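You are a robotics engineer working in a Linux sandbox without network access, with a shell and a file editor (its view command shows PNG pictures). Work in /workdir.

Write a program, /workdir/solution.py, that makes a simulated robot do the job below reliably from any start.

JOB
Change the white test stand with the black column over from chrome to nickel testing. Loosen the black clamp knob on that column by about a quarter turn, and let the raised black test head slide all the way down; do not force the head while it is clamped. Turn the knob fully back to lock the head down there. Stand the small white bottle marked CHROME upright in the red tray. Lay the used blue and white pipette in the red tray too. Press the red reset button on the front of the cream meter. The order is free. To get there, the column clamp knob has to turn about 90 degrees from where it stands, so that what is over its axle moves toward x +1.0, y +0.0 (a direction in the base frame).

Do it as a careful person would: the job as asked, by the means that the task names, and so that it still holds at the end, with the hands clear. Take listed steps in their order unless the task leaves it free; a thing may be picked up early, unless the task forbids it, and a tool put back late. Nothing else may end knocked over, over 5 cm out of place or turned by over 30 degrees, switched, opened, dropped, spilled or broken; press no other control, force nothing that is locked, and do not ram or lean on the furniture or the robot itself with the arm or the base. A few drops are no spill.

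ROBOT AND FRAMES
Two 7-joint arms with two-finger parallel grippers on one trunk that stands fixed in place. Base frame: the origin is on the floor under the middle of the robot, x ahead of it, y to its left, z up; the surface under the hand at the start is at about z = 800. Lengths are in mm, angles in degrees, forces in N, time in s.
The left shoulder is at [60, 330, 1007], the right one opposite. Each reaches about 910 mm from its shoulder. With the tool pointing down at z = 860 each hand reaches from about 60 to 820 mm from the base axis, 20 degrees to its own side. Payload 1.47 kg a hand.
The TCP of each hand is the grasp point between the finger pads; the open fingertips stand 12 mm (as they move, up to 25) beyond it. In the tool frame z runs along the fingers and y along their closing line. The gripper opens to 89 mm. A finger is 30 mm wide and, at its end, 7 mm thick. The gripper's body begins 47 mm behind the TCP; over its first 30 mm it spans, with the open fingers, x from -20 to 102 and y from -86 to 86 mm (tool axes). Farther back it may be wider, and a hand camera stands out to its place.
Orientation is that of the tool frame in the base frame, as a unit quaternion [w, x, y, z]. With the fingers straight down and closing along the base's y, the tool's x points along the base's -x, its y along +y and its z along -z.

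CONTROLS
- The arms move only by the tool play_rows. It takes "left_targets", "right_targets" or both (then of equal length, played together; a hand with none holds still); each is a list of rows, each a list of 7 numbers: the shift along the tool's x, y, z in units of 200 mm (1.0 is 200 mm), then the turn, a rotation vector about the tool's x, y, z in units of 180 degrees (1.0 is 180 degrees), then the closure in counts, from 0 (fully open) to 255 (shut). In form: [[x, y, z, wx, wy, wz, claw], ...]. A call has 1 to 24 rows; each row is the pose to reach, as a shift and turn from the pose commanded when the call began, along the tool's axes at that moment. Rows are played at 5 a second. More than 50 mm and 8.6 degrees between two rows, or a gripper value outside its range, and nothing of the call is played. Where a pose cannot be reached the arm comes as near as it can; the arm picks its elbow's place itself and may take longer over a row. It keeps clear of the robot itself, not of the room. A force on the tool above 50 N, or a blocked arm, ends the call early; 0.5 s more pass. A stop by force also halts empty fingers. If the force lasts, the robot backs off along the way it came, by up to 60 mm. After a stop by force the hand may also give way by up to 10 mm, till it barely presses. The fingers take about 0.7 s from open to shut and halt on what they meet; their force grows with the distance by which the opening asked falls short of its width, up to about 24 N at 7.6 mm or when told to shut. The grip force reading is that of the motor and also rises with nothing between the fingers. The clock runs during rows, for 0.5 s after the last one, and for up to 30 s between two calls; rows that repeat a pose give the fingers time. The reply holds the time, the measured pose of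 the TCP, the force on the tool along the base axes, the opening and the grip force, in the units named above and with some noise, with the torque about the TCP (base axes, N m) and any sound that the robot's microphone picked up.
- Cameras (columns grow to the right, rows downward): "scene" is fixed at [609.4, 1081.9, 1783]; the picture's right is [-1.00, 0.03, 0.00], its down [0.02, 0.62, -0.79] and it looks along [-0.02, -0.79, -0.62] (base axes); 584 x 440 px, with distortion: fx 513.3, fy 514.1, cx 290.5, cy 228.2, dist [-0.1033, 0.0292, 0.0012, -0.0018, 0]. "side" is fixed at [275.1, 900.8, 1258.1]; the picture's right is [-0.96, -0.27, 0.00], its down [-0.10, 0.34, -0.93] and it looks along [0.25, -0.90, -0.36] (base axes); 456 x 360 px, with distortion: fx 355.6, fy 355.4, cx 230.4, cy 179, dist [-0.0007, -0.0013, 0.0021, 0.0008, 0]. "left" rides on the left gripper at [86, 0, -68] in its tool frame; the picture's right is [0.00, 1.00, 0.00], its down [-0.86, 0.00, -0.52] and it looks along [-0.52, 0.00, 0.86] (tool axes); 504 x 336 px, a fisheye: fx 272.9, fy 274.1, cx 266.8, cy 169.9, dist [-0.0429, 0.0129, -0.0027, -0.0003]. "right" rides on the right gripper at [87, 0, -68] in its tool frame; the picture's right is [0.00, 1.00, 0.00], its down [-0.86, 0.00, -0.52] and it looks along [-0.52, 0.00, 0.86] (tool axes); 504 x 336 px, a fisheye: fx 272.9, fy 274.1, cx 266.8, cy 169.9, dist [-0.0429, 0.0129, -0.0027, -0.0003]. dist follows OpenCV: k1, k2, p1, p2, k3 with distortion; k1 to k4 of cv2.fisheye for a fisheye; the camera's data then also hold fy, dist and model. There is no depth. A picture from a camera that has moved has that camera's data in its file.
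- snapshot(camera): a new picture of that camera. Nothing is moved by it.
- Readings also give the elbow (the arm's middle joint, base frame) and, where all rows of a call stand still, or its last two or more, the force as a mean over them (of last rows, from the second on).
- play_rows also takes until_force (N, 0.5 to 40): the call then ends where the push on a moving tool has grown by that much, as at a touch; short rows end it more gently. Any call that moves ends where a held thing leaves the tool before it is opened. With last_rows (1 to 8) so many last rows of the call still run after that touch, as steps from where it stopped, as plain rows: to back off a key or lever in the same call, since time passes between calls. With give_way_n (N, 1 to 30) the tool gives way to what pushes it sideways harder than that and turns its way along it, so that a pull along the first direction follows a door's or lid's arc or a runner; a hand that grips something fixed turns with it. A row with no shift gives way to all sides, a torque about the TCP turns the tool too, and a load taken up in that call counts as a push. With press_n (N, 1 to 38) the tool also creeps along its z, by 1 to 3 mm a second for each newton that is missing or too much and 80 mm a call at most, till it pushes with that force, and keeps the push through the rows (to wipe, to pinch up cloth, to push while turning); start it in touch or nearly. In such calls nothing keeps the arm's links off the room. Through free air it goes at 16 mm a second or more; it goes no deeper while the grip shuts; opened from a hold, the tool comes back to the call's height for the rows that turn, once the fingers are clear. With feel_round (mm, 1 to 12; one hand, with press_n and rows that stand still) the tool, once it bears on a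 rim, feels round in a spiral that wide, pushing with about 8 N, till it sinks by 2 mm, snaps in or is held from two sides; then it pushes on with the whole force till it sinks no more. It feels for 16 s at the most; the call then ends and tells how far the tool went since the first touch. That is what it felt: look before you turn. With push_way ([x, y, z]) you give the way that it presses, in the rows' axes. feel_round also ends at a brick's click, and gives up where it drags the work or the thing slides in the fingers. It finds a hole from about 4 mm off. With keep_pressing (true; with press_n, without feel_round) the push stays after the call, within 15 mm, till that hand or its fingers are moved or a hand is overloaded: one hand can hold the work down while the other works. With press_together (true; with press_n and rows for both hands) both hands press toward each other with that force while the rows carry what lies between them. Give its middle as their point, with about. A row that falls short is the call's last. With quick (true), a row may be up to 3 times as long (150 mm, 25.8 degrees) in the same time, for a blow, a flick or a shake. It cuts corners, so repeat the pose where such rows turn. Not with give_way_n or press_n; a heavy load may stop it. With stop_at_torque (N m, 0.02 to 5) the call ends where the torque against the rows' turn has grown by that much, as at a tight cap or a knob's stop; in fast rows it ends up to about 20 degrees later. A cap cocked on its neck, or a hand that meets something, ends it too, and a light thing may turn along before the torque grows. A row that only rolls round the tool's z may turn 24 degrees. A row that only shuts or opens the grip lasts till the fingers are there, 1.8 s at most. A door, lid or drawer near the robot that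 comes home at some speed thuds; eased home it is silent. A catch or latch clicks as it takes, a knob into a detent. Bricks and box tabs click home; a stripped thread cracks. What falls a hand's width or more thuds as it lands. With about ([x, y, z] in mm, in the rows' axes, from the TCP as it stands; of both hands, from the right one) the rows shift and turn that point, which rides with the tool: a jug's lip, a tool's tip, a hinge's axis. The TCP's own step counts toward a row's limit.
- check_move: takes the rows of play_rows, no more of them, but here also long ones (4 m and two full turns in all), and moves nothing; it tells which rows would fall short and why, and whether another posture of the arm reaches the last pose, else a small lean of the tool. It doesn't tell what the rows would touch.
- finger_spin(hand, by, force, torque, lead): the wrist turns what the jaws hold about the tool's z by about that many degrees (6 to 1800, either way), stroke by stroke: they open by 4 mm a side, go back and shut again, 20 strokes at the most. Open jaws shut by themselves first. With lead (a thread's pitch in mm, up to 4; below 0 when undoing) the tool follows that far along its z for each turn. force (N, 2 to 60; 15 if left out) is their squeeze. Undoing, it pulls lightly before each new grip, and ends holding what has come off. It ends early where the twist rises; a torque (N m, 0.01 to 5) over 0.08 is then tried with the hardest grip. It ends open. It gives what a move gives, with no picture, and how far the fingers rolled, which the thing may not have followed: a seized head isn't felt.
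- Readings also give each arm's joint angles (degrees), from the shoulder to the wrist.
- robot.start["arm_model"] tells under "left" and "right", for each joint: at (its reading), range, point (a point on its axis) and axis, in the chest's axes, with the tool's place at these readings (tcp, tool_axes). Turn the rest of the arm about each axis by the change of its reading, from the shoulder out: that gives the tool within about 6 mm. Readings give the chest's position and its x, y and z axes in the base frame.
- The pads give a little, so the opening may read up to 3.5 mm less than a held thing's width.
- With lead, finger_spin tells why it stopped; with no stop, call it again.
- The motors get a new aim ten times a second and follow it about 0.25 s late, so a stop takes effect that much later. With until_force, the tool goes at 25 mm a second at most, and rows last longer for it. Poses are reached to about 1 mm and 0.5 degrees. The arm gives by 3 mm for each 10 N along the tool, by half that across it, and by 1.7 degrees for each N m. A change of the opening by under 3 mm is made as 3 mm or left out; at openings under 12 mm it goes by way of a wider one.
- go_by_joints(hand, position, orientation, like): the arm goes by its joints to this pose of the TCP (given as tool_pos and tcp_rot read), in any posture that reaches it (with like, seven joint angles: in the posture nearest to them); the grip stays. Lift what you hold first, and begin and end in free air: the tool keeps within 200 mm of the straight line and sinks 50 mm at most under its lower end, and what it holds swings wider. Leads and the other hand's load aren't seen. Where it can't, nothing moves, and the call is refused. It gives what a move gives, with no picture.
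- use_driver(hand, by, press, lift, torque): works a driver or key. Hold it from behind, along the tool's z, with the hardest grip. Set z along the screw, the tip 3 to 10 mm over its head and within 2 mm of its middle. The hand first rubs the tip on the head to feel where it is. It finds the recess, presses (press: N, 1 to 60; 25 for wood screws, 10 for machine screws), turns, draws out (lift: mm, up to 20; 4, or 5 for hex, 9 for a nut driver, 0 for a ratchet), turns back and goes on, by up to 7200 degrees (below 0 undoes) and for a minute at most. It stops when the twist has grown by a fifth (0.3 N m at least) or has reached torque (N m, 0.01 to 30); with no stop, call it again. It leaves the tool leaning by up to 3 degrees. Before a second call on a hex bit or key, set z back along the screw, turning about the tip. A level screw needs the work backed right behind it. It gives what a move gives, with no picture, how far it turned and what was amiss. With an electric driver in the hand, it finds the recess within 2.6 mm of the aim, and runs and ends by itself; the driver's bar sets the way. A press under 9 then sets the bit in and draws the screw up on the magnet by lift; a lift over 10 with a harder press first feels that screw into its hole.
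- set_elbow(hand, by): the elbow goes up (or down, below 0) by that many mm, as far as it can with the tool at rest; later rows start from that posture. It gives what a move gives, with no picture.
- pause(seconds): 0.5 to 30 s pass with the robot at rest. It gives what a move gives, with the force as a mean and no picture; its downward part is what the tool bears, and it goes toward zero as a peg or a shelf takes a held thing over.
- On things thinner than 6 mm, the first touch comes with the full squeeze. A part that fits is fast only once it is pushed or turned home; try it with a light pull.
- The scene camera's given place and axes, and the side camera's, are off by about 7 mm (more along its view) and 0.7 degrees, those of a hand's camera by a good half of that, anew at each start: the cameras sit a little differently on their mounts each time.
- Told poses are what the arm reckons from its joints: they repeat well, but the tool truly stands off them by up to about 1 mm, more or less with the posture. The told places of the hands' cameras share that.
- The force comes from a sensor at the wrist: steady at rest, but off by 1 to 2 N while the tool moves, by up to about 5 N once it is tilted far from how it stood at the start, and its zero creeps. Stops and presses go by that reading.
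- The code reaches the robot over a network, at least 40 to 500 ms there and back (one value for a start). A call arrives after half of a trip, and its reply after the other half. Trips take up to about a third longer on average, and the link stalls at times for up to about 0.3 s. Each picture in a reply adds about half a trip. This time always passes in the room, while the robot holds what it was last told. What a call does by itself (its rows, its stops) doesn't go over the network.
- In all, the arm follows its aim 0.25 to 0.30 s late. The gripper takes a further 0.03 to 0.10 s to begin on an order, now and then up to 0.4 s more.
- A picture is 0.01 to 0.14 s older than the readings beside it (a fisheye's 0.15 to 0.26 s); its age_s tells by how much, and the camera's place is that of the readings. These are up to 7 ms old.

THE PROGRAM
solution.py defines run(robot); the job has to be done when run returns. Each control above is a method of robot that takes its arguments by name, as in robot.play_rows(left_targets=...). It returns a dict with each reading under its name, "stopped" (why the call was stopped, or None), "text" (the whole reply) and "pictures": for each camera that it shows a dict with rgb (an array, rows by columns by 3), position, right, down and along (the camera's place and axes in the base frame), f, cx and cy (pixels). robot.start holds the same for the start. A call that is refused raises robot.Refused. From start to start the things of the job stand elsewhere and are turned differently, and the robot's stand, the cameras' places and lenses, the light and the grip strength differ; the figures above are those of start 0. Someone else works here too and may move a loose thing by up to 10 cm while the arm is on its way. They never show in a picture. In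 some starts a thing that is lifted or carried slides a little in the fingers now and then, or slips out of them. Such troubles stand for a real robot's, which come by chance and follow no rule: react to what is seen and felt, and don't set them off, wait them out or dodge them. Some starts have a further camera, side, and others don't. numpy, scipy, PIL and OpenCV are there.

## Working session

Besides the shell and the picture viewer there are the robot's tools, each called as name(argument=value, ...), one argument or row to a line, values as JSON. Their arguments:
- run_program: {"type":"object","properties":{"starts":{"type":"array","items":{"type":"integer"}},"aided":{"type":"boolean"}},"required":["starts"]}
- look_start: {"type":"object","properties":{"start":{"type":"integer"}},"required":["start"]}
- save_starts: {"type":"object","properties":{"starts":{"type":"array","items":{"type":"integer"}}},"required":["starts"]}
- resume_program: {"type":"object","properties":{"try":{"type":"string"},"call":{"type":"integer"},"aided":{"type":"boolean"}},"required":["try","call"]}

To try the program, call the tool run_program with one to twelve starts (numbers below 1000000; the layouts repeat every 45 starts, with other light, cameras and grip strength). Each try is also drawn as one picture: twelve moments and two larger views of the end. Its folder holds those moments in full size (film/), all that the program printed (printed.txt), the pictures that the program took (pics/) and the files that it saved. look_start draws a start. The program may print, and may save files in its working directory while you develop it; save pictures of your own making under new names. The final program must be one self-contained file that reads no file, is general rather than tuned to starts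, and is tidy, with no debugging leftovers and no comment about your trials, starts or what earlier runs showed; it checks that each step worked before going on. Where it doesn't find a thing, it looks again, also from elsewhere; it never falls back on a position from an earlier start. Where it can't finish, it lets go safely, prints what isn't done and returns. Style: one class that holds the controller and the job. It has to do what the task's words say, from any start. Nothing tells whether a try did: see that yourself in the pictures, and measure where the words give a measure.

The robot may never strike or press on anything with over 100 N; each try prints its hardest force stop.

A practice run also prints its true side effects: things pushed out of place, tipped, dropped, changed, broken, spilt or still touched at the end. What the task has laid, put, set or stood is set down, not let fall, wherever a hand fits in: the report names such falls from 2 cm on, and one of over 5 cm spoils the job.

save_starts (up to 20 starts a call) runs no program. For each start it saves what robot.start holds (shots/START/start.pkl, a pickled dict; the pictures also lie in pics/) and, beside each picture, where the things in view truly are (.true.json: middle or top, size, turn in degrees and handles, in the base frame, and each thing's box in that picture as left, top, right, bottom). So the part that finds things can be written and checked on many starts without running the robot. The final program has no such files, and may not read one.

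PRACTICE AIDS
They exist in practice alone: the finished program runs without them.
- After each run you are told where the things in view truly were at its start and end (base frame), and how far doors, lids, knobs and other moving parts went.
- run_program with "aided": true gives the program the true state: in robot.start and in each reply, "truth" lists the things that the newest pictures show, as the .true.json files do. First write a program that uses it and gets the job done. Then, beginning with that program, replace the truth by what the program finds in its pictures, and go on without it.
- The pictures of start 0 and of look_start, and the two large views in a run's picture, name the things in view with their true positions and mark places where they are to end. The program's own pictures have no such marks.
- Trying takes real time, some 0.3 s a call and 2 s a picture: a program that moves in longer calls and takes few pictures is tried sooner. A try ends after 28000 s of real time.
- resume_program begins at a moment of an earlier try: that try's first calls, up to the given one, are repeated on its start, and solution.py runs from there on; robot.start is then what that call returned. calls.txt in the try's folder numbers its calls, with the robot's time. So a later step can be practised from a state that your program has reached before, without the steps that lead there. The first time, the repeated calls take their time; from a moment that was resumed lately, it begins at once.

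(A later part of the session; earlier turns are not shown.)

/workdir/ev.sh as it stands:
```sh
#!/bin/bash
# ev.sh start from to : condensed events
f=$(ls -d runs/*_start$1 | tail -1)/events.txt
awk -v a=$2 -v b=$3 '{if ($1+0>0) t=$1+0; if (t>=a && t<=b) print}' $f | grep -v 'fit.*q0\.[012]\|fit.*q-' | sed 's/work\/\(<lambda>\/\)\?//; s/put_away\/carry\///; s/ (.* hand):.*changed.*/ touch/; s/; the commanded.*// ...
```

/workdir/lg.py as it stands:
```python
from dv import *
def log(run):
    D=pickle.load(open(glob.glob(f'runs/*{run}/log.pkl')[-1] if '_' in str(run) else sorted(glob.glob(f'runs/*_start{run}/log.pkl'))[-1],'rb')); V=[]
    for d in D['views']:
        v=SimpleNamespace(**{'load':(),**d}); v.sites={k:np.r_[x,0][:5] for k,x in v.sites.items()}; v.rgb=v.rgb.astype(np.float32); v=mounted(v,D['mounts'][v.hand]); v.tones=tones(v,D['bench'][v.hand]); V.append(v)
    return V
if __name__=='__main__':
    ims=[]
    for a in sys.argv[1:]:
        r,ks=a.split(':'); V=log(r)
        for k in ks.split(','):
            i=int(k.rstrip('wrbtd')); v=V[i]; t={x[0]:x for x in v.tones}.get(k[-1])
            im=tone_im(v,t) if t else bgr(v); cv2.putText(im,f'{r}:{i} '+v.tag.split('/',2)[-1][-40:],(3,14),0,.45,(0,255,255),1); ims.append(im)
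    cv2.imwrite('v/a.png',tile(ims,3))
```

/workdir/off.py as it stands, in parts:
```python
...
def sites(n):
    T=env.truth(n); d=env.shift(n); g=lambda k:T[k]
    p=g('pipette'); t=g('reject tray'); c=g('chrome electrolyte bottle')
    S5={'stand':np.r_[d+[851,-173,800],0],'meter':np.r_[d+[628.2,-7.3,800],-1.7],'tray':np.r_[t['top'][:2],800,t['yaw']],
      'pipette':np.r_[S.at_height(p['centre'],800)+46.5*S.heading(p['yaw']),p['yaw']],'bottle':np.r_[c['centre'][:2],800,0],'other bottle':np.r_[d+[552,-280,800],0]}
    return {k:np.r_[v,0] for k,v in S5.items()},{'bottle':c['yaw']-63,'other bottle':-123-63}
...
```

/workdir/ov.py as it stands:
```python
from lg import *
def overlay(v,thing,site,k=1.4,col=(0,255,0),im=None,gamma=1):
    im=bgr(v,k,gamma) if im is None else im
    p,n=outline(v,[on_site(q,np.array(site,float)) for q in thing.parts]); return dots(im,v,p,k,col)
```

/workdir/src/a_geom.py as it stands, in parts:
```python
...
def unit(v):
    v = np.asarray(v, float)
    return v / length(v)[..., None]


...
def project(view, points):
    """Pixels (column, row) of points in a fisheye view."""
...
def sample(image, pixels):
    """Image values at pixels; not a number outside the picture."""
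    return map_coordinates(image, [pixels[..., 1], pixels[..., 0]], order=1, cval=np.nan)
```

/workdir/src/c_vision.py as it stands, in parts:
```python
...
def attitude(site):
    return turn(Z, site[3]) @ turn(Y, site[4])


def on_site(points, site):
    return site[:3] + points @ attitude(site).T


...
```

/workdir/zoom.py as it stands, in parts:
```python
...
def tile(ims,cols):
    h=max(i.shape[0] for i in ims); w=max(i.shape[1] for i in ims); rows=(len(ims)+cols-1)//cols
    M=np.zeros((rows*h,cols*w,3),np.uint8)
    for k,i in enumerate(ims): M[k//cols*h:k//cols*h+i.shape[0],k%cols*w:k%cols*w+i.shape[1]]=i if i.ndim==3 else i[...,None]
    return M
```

```bash
cd /workdir && ./ev.sh 60 65 620 | grep -v 'follow . [12][0-9] \|survey\|fit n[5-9]' | cut -c1-125 | head -130
```

```text
 96.3 grip l 1 [ 361. 201.2 1149.8] F [-0.3 -0.1 -0.1] w 29.4 
 103.9 follow l 4 [ 361.7 -111.7 913.6] F [-0.3 0.2 0. ] w 29.4 
 103.9 look 9 left attempt/pick/close_in/locate [ 361.7 -111.7 913.6]
 fit n1 [ 362.2 -111. 800. 253.3 0. ] q0.88
 106.0 follow l 1 [ 361.9 -111. 903.7] F [-0.3 0. -0.2] w 29.4 
 108.3 feel l 6 [ 362.1 -110.5 882.4] F [-0.5 0. -0.1] w 29.4 
 108.3 look 10 left attempt/pick/close_in/locate [ 362.1 -110.5 882.4]
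 fit n1 [ 362.2 -111. 800. 253.2 0. ] q0.89
 111.6 feel l 8 [ 362.5 -111. 852.2] F [-0.3 0. 0. ] w 29.4 
 111.6 look 11 left attempt/pick/close_in/locate [ 362.5 -111. 852.2]
 fit n1 [ 362.5 -110.8 800. 253.3 0. ] q0.88
 114.7 feel l 7 [ 362.3 -111.1 827.6] F [-0.4 0. -0.1] w 29.4 
 114.7 look 12 left attempt/pick/close_in [ 362.3 -111.1 827.6]
 fit n1 [ 362.5 -110.5 800. 253.1 0. ] q0.40 SLIDE [-0. 0.3 0. -0.2 0. ]
 117.0 grip l 1 [ 362.4 -111.1 827.8] F [-0.5 -0.1 -0.1] w 20.8 
 118.9 follow l 8 [ 362.6 -111.2 894. ] F [-0.3 0.1 0.2] w 0.0 stopped in row 6 (left hand): the held thing left the tool
 120.8 grip l 1 [ 362.8 -111.2 893.8] F [-0.4 0. -0.2] w 28.2 
 128.4 follow l 5 [ 360.3 200.2 1150.5] F [-0.4 0. -0.1] w 28.2 
 134.0 grip l 1 [ 170.1 399.9 1149. ] F [-0.4 -0.1 -0.1] w 89.0 
 149.4 follow l 3 [ 441.3 150.2 1096. ] F [-0.1 0.1 -0.1] w 89.0 
 182.0 follow r 5 [ 442.2 -60.1 1096.3] F [ 0.9 -0.1 0. ] w 89.0 
 204.6 grip l 1 [ 360.5 201.1 1150.8] F [-0.4 -0.2 0.3] w 29.4 
 209.1 look 20 left attempt/pick/close_in/locate [ 336.2 -100.6 913.7]
 fit n1 [337. -99.4 800. 268.6 0. ] q0.81
 211.2 follow l 1 [337.3 -99.9 904.3] F [-0.7 -0.3 0.2] w 29.4 
 213.6 feel l 6 [336.7 -99.9 881.9] F [-0.2 -0.2 0.1] w 29.4 
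 213.6 look 21 left attempt/pick/close_in/locate [336.7 -99.9 881.9]
 fit n1 [336.7 -99.3 800. 268.5 0. ] q0.83
 216.8 feel l 8 [336.7 -99.1 853. ] F [-0.2 -0.2 0.2] w 29.4 
 216.8 look 22 left attempt/pick/close_in/locate [336.7 -99.1 853. ]
 fit n1 [336.7 -93.1 800. 268.4 0. ] q0.84
 219.9 feel l 7 [337.2 -93. 827.9] F [-0.4 0. 0.2] w 29.4 
 219.9 look 23 left attempt/pick/close_in [337.2 -93. 827.9]
 223.0 follow l 6 [336.6 -92.8 913.1] F [-0.5 0. 0. ] w 29.4 
 223.0 look 24 left attempt/pick/close_in/locate [336.6 -92.8 913.1]
 fit n1 [336.8 -99.6 800. 268.6 0. ] q0.82
 226.4 follow l 7 [336.8 -99.2 913.1] F [-0.5 0. 0.2] w 29.4 
 226.4 look 25 left attempt/pick/close_in/locate [336.8 -99.2 913.1]
 fit n1 [336.7 -99.5 800. 268.8 0. ] q0.81
 228.5 follow l 1 [336.9 -99.6 904. ] F [-0.5 -0.1 0. ] w 29.4 
 230.8 feel l 6 [336.6 -99.7 882. ] F [-0.5 -0.2 0.3] w 29.4 
 230.8 look 26 left attempt/pick/close_in/locate [336.6 -99.7 882. ]
 fit n1 [336.4 -99.5 800. 268.6 0. ] q0.82
 234.0 feel l 8 [336.7 -99. 852.7] F [-0.5 -0.2 0.2] w 29.4 
 234.0 look 27 left attempt/pick/close_in/locate [336.7 -99. 852.7]
 fit n1 [336.7 -93.3 800. 268.5 0. ] q0.85
 237.1 feel l 7 [336.8 -93.8 827.3] F [-0.4 -0.1 0.4] w 29.4 
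 237.1 look 28 left attempt/pick/close_in [336.8 -93.8 827.3]
 240.2 follow l 6 [336.5 -93.6 913.5] F [-0.2 0. 0.1] w 29.4 
 240.2 look 29 left attempt/pick/close_in/locate [336.5 -93.6 913.5]
 fit n1 [336.5 -99.3 800. 268.7 0. ] q0.82
 243.5 follow l 7 [336.4 -99.7 913.1] F [-0.4 -0.2 0. ] w 29.4 
 243.5 look 30 left attempt/pick/close_in/locate [336.4 -99.7 913.1]
 fit n1 [336.8 -99.9 800. 268.7 0. ] q0.81
 245.6 follow l 1 [336.5 -99. 903.6] F [-0.5 0. 0. ] w 29.4 
 247.9 feel l 6 [ 337.2 -100.2 882.6] F [-0.5 0. 0.3] w 29.4 
 247.9 look 31 left attempt/pick/close_in/locate [ 337.2 -100.2 882.6]
 fit n1 [336.7 -99.4 800. 268.4 0. ] q0.81
 251.2 feel l 8 [336.4 -99.6 852.1] F [-0.4 0. 0.2] w 29.4 
 251.2 look 32 left attempt/pick/close_in/locate [336.4 -99.6 852.1]
 fit n1 [ 336.4 -102.6 800. 268.5 0. ] q0.71
 254.3 feel l 7 [ 336.9 -102.2 827.1] F [-0.3 -0.2 0. ] w 29.4 
 254.3 look 33 left attempt/pick/close_in [ 336.9 -102.2 827.1]
 257.4 follow l 6 [ 337. -102.6 913.9] F [-0.5 0. 0.1] w 29.4 
 257.4 look 34 left attempt/pick/close_in/locate [ 337. -102.6 913.9]
 fit n1 [337. -99.6 800. 268.7 0. ] q0.80
 269.3 grip l 1 [ 170.8 400.6 1150.8] F [-0.3 0. 0. ] w 89.0 
 284.9 follow l 3 [ 441.7 150.6 1096.8] F [-0.3 0.1 0. ] w 89.0 
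 317.5 follow r 5 [ 442.4 -60.9 1096.9] F [ 1.1 -0.1 0. ] w 89.0 
 331.2 grip r 1 [ 359.8 -200.2 1150.2] F [-0.2 0.2 0.1] w 29.4 
 334.7 look 42 right attempt/pick/close_in/locate [ 336.7 -100.6 913.6]
 fit n1 [ 336.1 -102.3 800. 268.9 0. ] q0.80
 336.8 follow r 1 [ 336.1 -102.2 903.1] F [-0.1 0.2 0.2] w 29.4 
 339.1 feel r 6 [ 336.2 -102.3 882.8] F [0.1 0.2 0.1] w 29.4 
 339.1 look 43 right attempt/pick/close_in/locate [ 336.2 -102.3 882.8]
 fit n1 [ 336.2 -104. 800. 268.9 0. ] q0.84
 342.4 feel r 8 [ 336.4 -104.3 852.4] F [-0.3 0.3 0.1] w 29.4 
 342.4 look 44 right attempt/pick/close_in/locate [ 336.4 -104.3 852.4]
 fit n1 [336.6 -99.6 800. 268.6 0. ] q0.90
 345.5 feel r 7 [336.5 -99.6 827.2] F [-0.1 0.1 0.2] w 29.4 
 345.5 look 45 right attempt/pick/close_in [336.5 -99.6 827.2]
 fit n1 [336. -99.5 800. 268.1 0. ] q0.40 SLIDE [-0.6 0.1 0. -0.5 0. ]
 347.8 grip r 1 [336.5 -99.4 827.5] F [-0.3 0.5 0.3] w 20.8 
 349.9 follow r 8 [336.9 -99.6 905.9] F [0. 0.4 0.2] w 0.0 stopped in row 7 (right hand): the held thing left the tool
 351.8 grip r 1 [336.9 -99.5 905.9] F [ 0. 0.1 -0.1] w 28.2 
 361.4 grip r 1 [ 170.8 -400.2 1149.3] F [-0.2 0.2 0. ] w 89.0 
 376.8 follow l 3 [ 441.2 149.8 1097.2] F [-0.2 -0.1 0.1] w 89.0 
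 409.4 follow r 4 [ 441.4 -60.8 1096.7] F [ 1.2 -0.3 0.4] w 89.0 
 429.7 look 53 right attempt/put_away/read_labels/read_from [ 366.4 -282.3 898.7]
 fit n1 [ 378.3 -282.6 800. 0. 0. ] q0.53
 label np.float64(-252.1421706167937))
 438.9 look 54 right attempt/put_away/read_labels/read_from [ 373.8 -270.5 898.9]
 fit n1 [ 378.6 -282.6 800. 0. 0. ] q0.67
 label np.float64(109.1556309969464))
 444.8 grip r 1 [ 360.7 -198.7 1149.6] F [-0.1 0.2 0.3] w 69.4 
 449.1 look 55 right attempt/pick/close_in/locate [ 378.7 -282.9 940.9]
 fit n1 [ 378.8 -282.7 800. 0. 0. ] q0.67
 451.2 follow r 1 [ 377.9 -282.9 931. ] F [-0.2 -0.1 0.2] w 69.4 
 453.5 feel r 6 [ 379. -281.9 909.6] F [-0.1 0.2 0.3] w 69.4 
 453.5 look 56 right attempt/pick/close_in/locate [ 379. -281.9 909.6]
 fit n1 [ 378.4 -282.9 800. 0. 0. ] q0.63
 456.8 feel r 8 [ 378.9 -283.2 880.4] F [-0.2 0. 0.1] w 69.4 
 456.8 look 57 right attempt/pick/close_in/locate [ 378.9 -283.2 880.4]
 fit n1 [ 378.9 -283.3 800. 0. 0. ] q0.41
 459.9 feel r 7 [ 378.7 -283.4 855. ] F [-0.1 0.2 0.1] w 69.4 
 459.9 look 58 right attempt/pick/close_in [ 378.7 -283.4 855. ]
 fit n1 [ 378.9 -283.2 800. 0. 0. ] q0.45 SLIDE [-0.1 0.1 0. 0. 0. ]
 462.4 grip r 1 [ 378.8 -283.4 855.2] F [-0.3 0.2 0. ] w 43.5 
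 465.3 follow r 8 [ 378.8 -283.3 940.8] F [-0.1 0. -1. ] w 43.5 
 465.3 look 59 right attempt/put/seen_hold [ 378.8 -283.3 940.8]
 fit n1 [ 378.6 -283.7 885.2 0. -0. ] q0.54 SLIDE [-0.2 -0.5 -0.6 0. 0. ]
 470.5 look 60 right attempt/put/bring/locate [376.6 110.6 943.7]
 fit n1 [401.6 193.7 800. 95.1 0. ] q0.89
 470.5 look 61 right attempt/put/seen_hold [376.6 110.6 943.7]
 fit n1 [376.1 110.6 889.3 79.9 0.2] q0.77 SLIDE [-0.4 0.2 0.6 0. 0. ]
 475.6 feel r 14 [376.7 110.6 873.4] F [ 0.1 0.1 -0.9] w 43.5 
 479.0 feel r 19 [377. 111.1 859.6] F [0.1 0.3 0.1] w 43.5 stopped in row 13 touch
 480.9 grip r 1 [377. 110.3 859.5] F [-0.2 -0.1 -0.2] w 70.1 
 483.4 follow r 6 [376.1 110.8 943.6] F [-0.1 -0.1 -0.1] w 70.1 
 483.4 look 62 right attempt/put/locate [376.1 110.8 943.6]
 fit n1 [376.5 110.6 804. 80. 0. ] q0.92
 491.3 grip r 1 [ 360.2 -199.6 1150. ] F [0. 0.1 0.1] w 89.0 
 511.3 look 63 right attempt/press_reset [489.8 37.8 922. ]
 513.6 follow r 2 [505.7 37.4 891.4] F [ 0.8 -0.7 -0.3] w 89.0 
 513.6 look 64 right attempt/press_reset [505.7 37.4 891.4]
 fit n2 [571.8 43. 859.5 -1.4 0. ] q0.64
 516.7 grip r 1 [505.7 37.2 891.3] F [ 0.7 -0.8 -0.1] w 0.0 
 519.2 follow r 6 [542.2 36.1 871.3] F [ 0.8 -0.7 -0.3] w 0.0 
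 520.7 press_reset r 1 [543.4 36. 871.2] F [ 1.1 -0.7 -0.2] w 0.0 
 522.2 press_reset r 1 [544.4 36.1 871.5] F [ 0.7 -0.7 -0.2] w 0.0 
```

View /workdir/runs/019_start60/film.png

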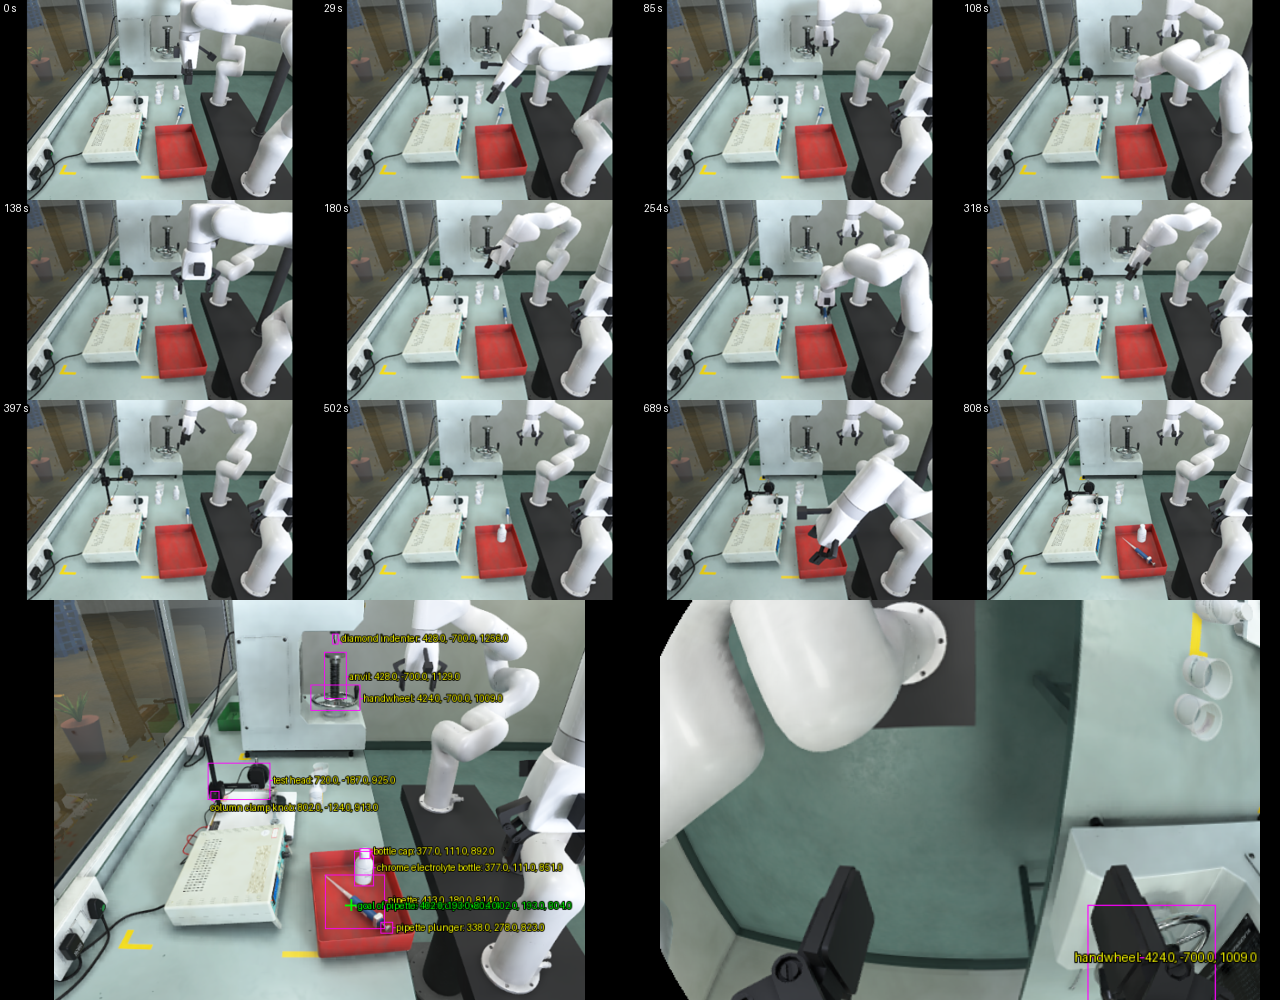

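```bash
cd /workdir && export OMP_NUM_THREADS=1 OPENBLAS_NUM_THREADS=1 && ./ev.sh 60 620 810 | grep -v 'follow . [12][0-9] \|survey\|fit n[5-9]' | cut -c1-125 | grep -v 'look' | head -50; ./ev.sh 63 80 200 | grep 'left the\|w 2[01]' | cut -c1-125;  python3 lg.py 60:11,20,22,23,44,45; grep -c . runs/019_start60/events.txt; grep 'look' runs/019_start60/events.txt | tail -24 | cut -c1-120 | grep -v survey
```

```text
 621.3 turn_knob r 1 [ 790.8 -113.9 917.4] F [ 2. -0.6 0.8] w 22.7 k-3 M0.30 
 623.0 grip r 1 [ 790.8 -113.9 917.4] F [ 2.3 -0.5 0.9] w 40.0 
 625.7 follow r 7 [ 747.7 -103.3 959.2] F [1.8 0.1 0.6] w 40.0 
 627.6 grip r 1 [ 747.9 -103.3 959.1] F [1.7 0. 0.7] w 88.3 
 629.1 follow r 1 [ 748.9 -102. 959.2] F [1.6 0.2 0.5] w 88.3 
 632.0 follow r 5 [ 679.8 -87.4 1015.8] F [1.9 0.2 0.6] w 88.3 
 fit n2 [ 803.4 -122.8 1007.3 -4.2 0. ] q0.30
 fit n2 [ 800.8 -122.3 912.6 0.2 0. ] q0.74
 635.3 follow r 5 [ 671.1 -88.3 1157.2] F [2.2 0.1 0.6] w 88.3 
 639.3 grip r 1 [ 360.1 -200.1 1150.6] F [0. 0.4 0.2] w 30.1 
 fit n1 [323.2 -82.7 822.5 262.9 17.9] q0.91
 645.2 follow r 1 [322.7 -91.8 919.7] F [-0.3 -0.7 -0.6] w 30.1 
 647.3 feel r 5 [321.5 -90.4 904.1] F [-0.2 -0.7 -0.8] w 30.1 
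 fit n1 [323.3 -83.2 821.6 263. 17.6] q0.92
 650.7 feel r 8 [322.9 -91.7 872.6] F [-0.4 -0.7 -0.6] w 30.1 
 fit n1 [323.2 -83.8 820.2 262.8 16.6] q0.91
 653.9 feel r 7 [322.3 -91.7 846.8] F [-0.3 -0.8 -0.6] w 30.1 
 fit n1 [323.5 -84.3 820.2 263.1 15.6] q0.65 SLIDE [ 0.2 -0.5 0.1 0.3 -1. ]
 656.2 grip r 1 [322.4 -91.6 847. ] F [-0.3 -0.9 -0.3] w 20.8 
 657.9 follow r 8 [321.9 -91.8 900.7] F [-0.5 -0.6 -0.9] w 0.0 stopped in row 5 (right hand): the held thing left the tool
 659.8 grip r 1 [322.1 -91.8 900.7] F [-0.3 -0.8 -0.6] w 28.2 
 669.4 grip r 1 [ 170.8 -400.8 1150. ] F [-0.1 0.4 0.1] w 89.0 
 684.8 follow l 3 [ 441.6 149.2 1097.1] F [ 0.1 -0.7 0.4] w 89.0 
 717.4 follow r 4 [ 441.2 -60.1 1096.7] F [0.9 0.5 0.2] w 89.0 
 740.4 grip l 1 [ 358.9 199.1 1150. ] F [ 0.1 -1. 0.2] w 29.4 
 fit n1 [326.3 -78.7 821.3 263.4 12.7] q0.88
 747.0 follow l 1 [325.2 -84.5 920.3] F [-0.1 -1. 0.3] w 29.4 
 749.1 feel l 5 [326.1 -85. 902.6] F [-0.3 -1. 0.6] w 29.4 
 fit n1 [326.3 -77.9 820.4 263.5 13.5] q0.90
 752.6 feel l 8 [325.2 -84.7 871.8] F [ 0.1 -0.9 0.3] w 29.4 
 fit n1 [326.5 -76.6 819.1 263.4 13.7] q0.87
 755.8 feel l 7 [326.1 -82.6 846.6] F [ 0. -1. 0.5] w 29.4 
 758.1 grip l 1 [326. -82.8 846.6] F [ 0. -1.1 0.4] w 20.8 
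 760.8 follow l 7 [325.7 -83. 929.5] F [ 0. -0.7 -0.5] w 20.8 
 fit n1 [401.4 192.6 800. 95.3 0. ] q0.90
 774.8 feel l 15 [382.1 219.3 846.8] F [ 0. -1.1 -0.5] w 20.8 
 777.2 feel l 19 [382.7 218.9 840.5] F [-0.5 -0.6 1.4] w 20.8 stopped in row 7 touch
 778.9 grip l 1 [382.7 218.9 840.5] F [-0.2 -1. 0.4] w 29.4 
 781.4 follow l 6 [381. 218.8 917.2] F [ 0.1 -0.9 0.2] w 29.4 
 fit n1 [382.9 217.3 804. 127.5 0. ] q0.86
 794.4 grip l 1 [ 359.7 199.5 1150. ] F [ 0. -0.9 0.3] w 88.3 
 fit n1 [401.2 193.5 800. 95.1 0. ] q0.90
 fit n1 [382.8 218.7 804. 127.2 0. ] q0.76
 fit n1 [376.5 110.5 804. 80. 0. ] q0.86
 101.3 grip l 1 [417.7 -51.3 827.6] F [-0.1 -0.6 0. ] w 20.8 
 104.0 follow l 8 [417.6 -51.1 919.1] F [-0.3 -0.3 -1.1] w 20.8 
 106.0 follow l 16 [413. 96.7 920.1] F [-0.2 0. -0.3] w 0.0 stopped in row 7 (left hand): the held thing left the tool
 194.1 grip l 1 [443.7 59.6 827.6] F [ 0.5 -0.2 1.2] w 20.8 
 196.8 follow l 8 [443.5 60. 919.1] F [ 0.1 0.2 -1.2] w 20.8 
432
 513.6  27.1 look 64 right work/attempt/press_reset [505.7  37.4 891.4]
 543.4  27.2 look 65 right work/attempt/change_head/find_knob [ 671.3  -88.9 1097. ]
 546.3  27.3 look 66 right work/attempt/change_head/find_knob [ 748.3 -104.5 1052.1]
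 549.4  27.3 look 67 right work/attempt/change_head/find_knob [ 730.9 -104.9 1007.2]
 629.1  28.2 look 68 right work/attempt/change_head/find_knob [ 748.9 -102.   959.2]
 632.0  28.2 look 69 right work/attempt/change_head/find_knob [ 679.8  -87.4 1015.8]
 642.9  28.8 look 70 right work/attempt/put_away/carry/pick/close_in/locate [321.7 -90.3 930.1]
 647.3  29.0 look 71 right work/attempt/put_away/carry/pick/close_in/locate [321.5 -90.4 904.1]
 650.7  29.2 look 72 right work/attempt/put_away/carry/pick/close_in/locate [322.9 -91.7 872.6]
 653.9  29.4 look 73 right work/attempt/put_away/carry/pick/close_in [322.3 -91.7 846.8]
 744.7  33.0 look 81 left work/attempt/put_away/carry/pick/close_in/locate [326.7 -78.9 930.3]
 749.1  33.3 look 82 left work/attempt/put_away/carry/pick/close_in/locate [326.1 -85.  902.6]
 752.6  33.6 look 83 left work/attempt/put_away/carry/pick/close_in/locate [325.2 -84.7 871.8]
 755.8  33.8 look 84 left work/attempt/put_away/carry/pick/close_in [326.1 -82.6 846.6]
 770.1  34.0 look 85 left work/attempt/put_away/carry/put/bring/locate [381.4 218.5 917.6]
 781.4  34.0 look 86 left work/attempt/put_away/carry/put/locate [381.  218.8 917.2]
 798.7  34.2 look 87 left work/check_tray [ 363.7  193.6 1026.4]
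```

View /workdir/v/a.png

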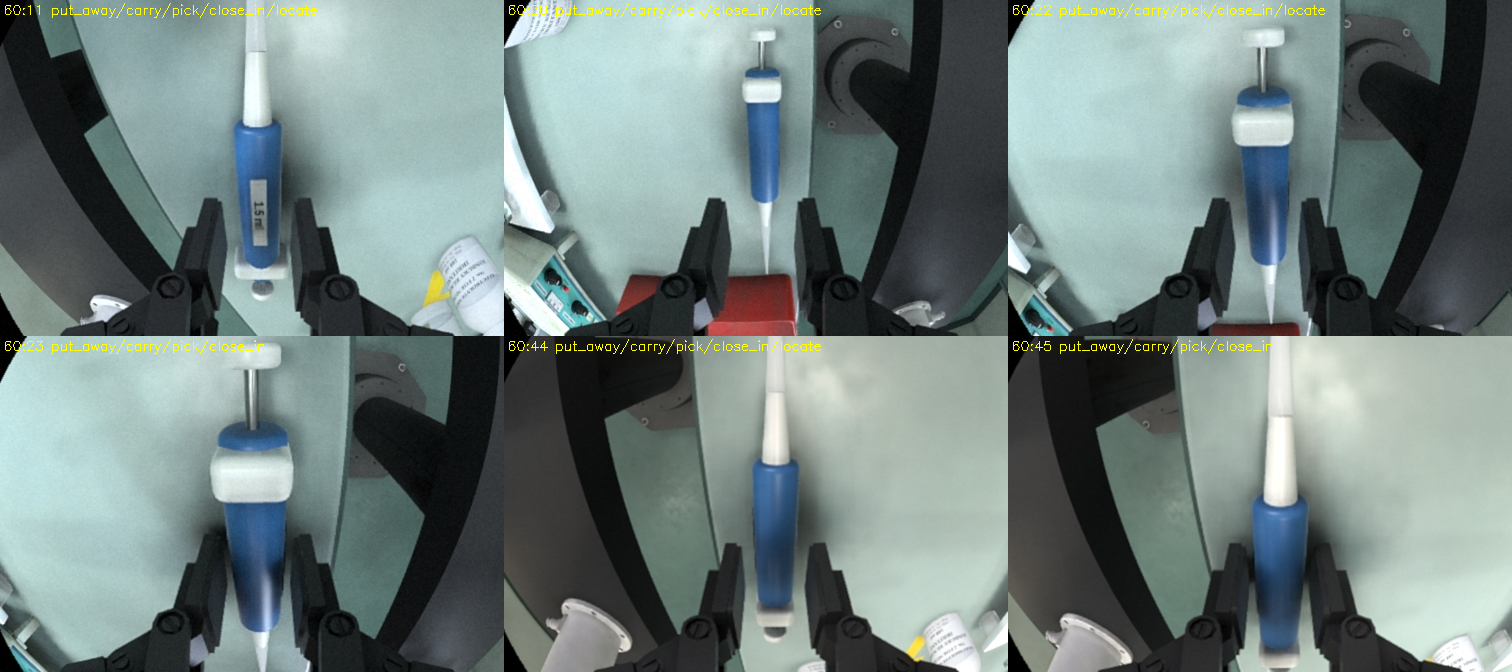

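```bash
cd /workdir && export OMP_NUM_THREADS=1 OPENBLAS_NUM_THREADS=1 && cat > t4.py <<'E'
from ov import *
def unwrap(v,site,z=11):
    th=np.arange(-180,180,3.); xs=np.arange(-50,70,.5)
    N=np.stack([0*th,-np.sin(np.radians(th)),np.cos(np.radians(th))],-1)
    P=on_site(xs[None,:,None]*X+z*Z+10.3*N[:,None],site); f=np.sum(unit(v.place-P)*(N@attitude(site).T)[:,None],-1)
    px=project(v,P); im=np.stack([np.nan_to_num(sample(v.rgb[...,c],px)) for c in (2,1,0)],-1)*(f>.15)[...,None]
    return cv2.resize(im.astype(np.uint8),None,fx=1.5,fy=1.5)
ims=[]
V=log(61)
for i in (9,11,14,3,6,7): ims.append(unwrap(V[i],V[max(i+1,10)].sites['pipette']))
V=log(60)
for i in (86,87): ims.append(unwrap(V[i],V[87].sites['pipette'],14))
for i in (13,14,16,17,18,19,20): 
    ims.append(unwrap(V[i],V[21].sites['pipette'],15))
V=log(63); print([(i,v.tag[-12:]) for i,v in enumerate(V)][20:27])
ims.append(unwrap(V[22],V[23].sites['pipette']))
cv2.imwrite('v/a.png',tile(ims,4))
E
python3 t4.py; grep -A1 'close_in \[' runs/019_start60/events.txt | grep fit | cut -c1-100
```

```text
[(20, 'se_in/locate'), (21, 'se_in/locate'), (22, 'se_in/locate'), (23, 'ick/close_in'), (24, 'bring/locate'), (25, 'y/put/locate'), (26, 'ls/read_from')]
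        fit PIPETTE n1 [ 362.5 -110.5  800.   253.1    0. ] q0.40 SLIDE [-0.   0.3  0.  -0.2  0. ]
        fit PIPETTE n1 [337.2 -93.4 800.  267.1   0. ] q0.13 SLIDE [ 0.5 -0.2  0.  -1.4  0. ]
        fit PIPETTE n1 [336.8 -93.4 800.  267.6   0. ] q0.12 SLIDE [ 0.1 -0.   0.  -0.9  0. ]
        fit PIPETTE n1 [ 336.9 -102.6  800.   266.1    0. ] q0.02 SLIDE [ 0.5 -0.1  0.  -2.4  0. ]
        fit PIPETTE n1 [336.  -99.5 800.  268.1   0. ] q0.40 SLIDE [-0.6  0.1  0.  -0.5  0. ]
        fit BOTTLE n1 [ 378.9 -283.2  800.     0.     0. ] q0.45 SLIDE [-0.1  0.1  0.   0.   0. ]
        fit PROPPED_PIPETTE n1 [323.5 -84.3 820.2 263.1  15.6] q0.65 SLIDE [ 0.2 -0.5  0.1  0.3 -1. 
        fit PROPPED_PIPETTE n1 [326.9 -76.1 816.8 262.8   8.7] q0.25 SLIDE [ 0.4  0.5 -2.3 -0.7 -5. 
```

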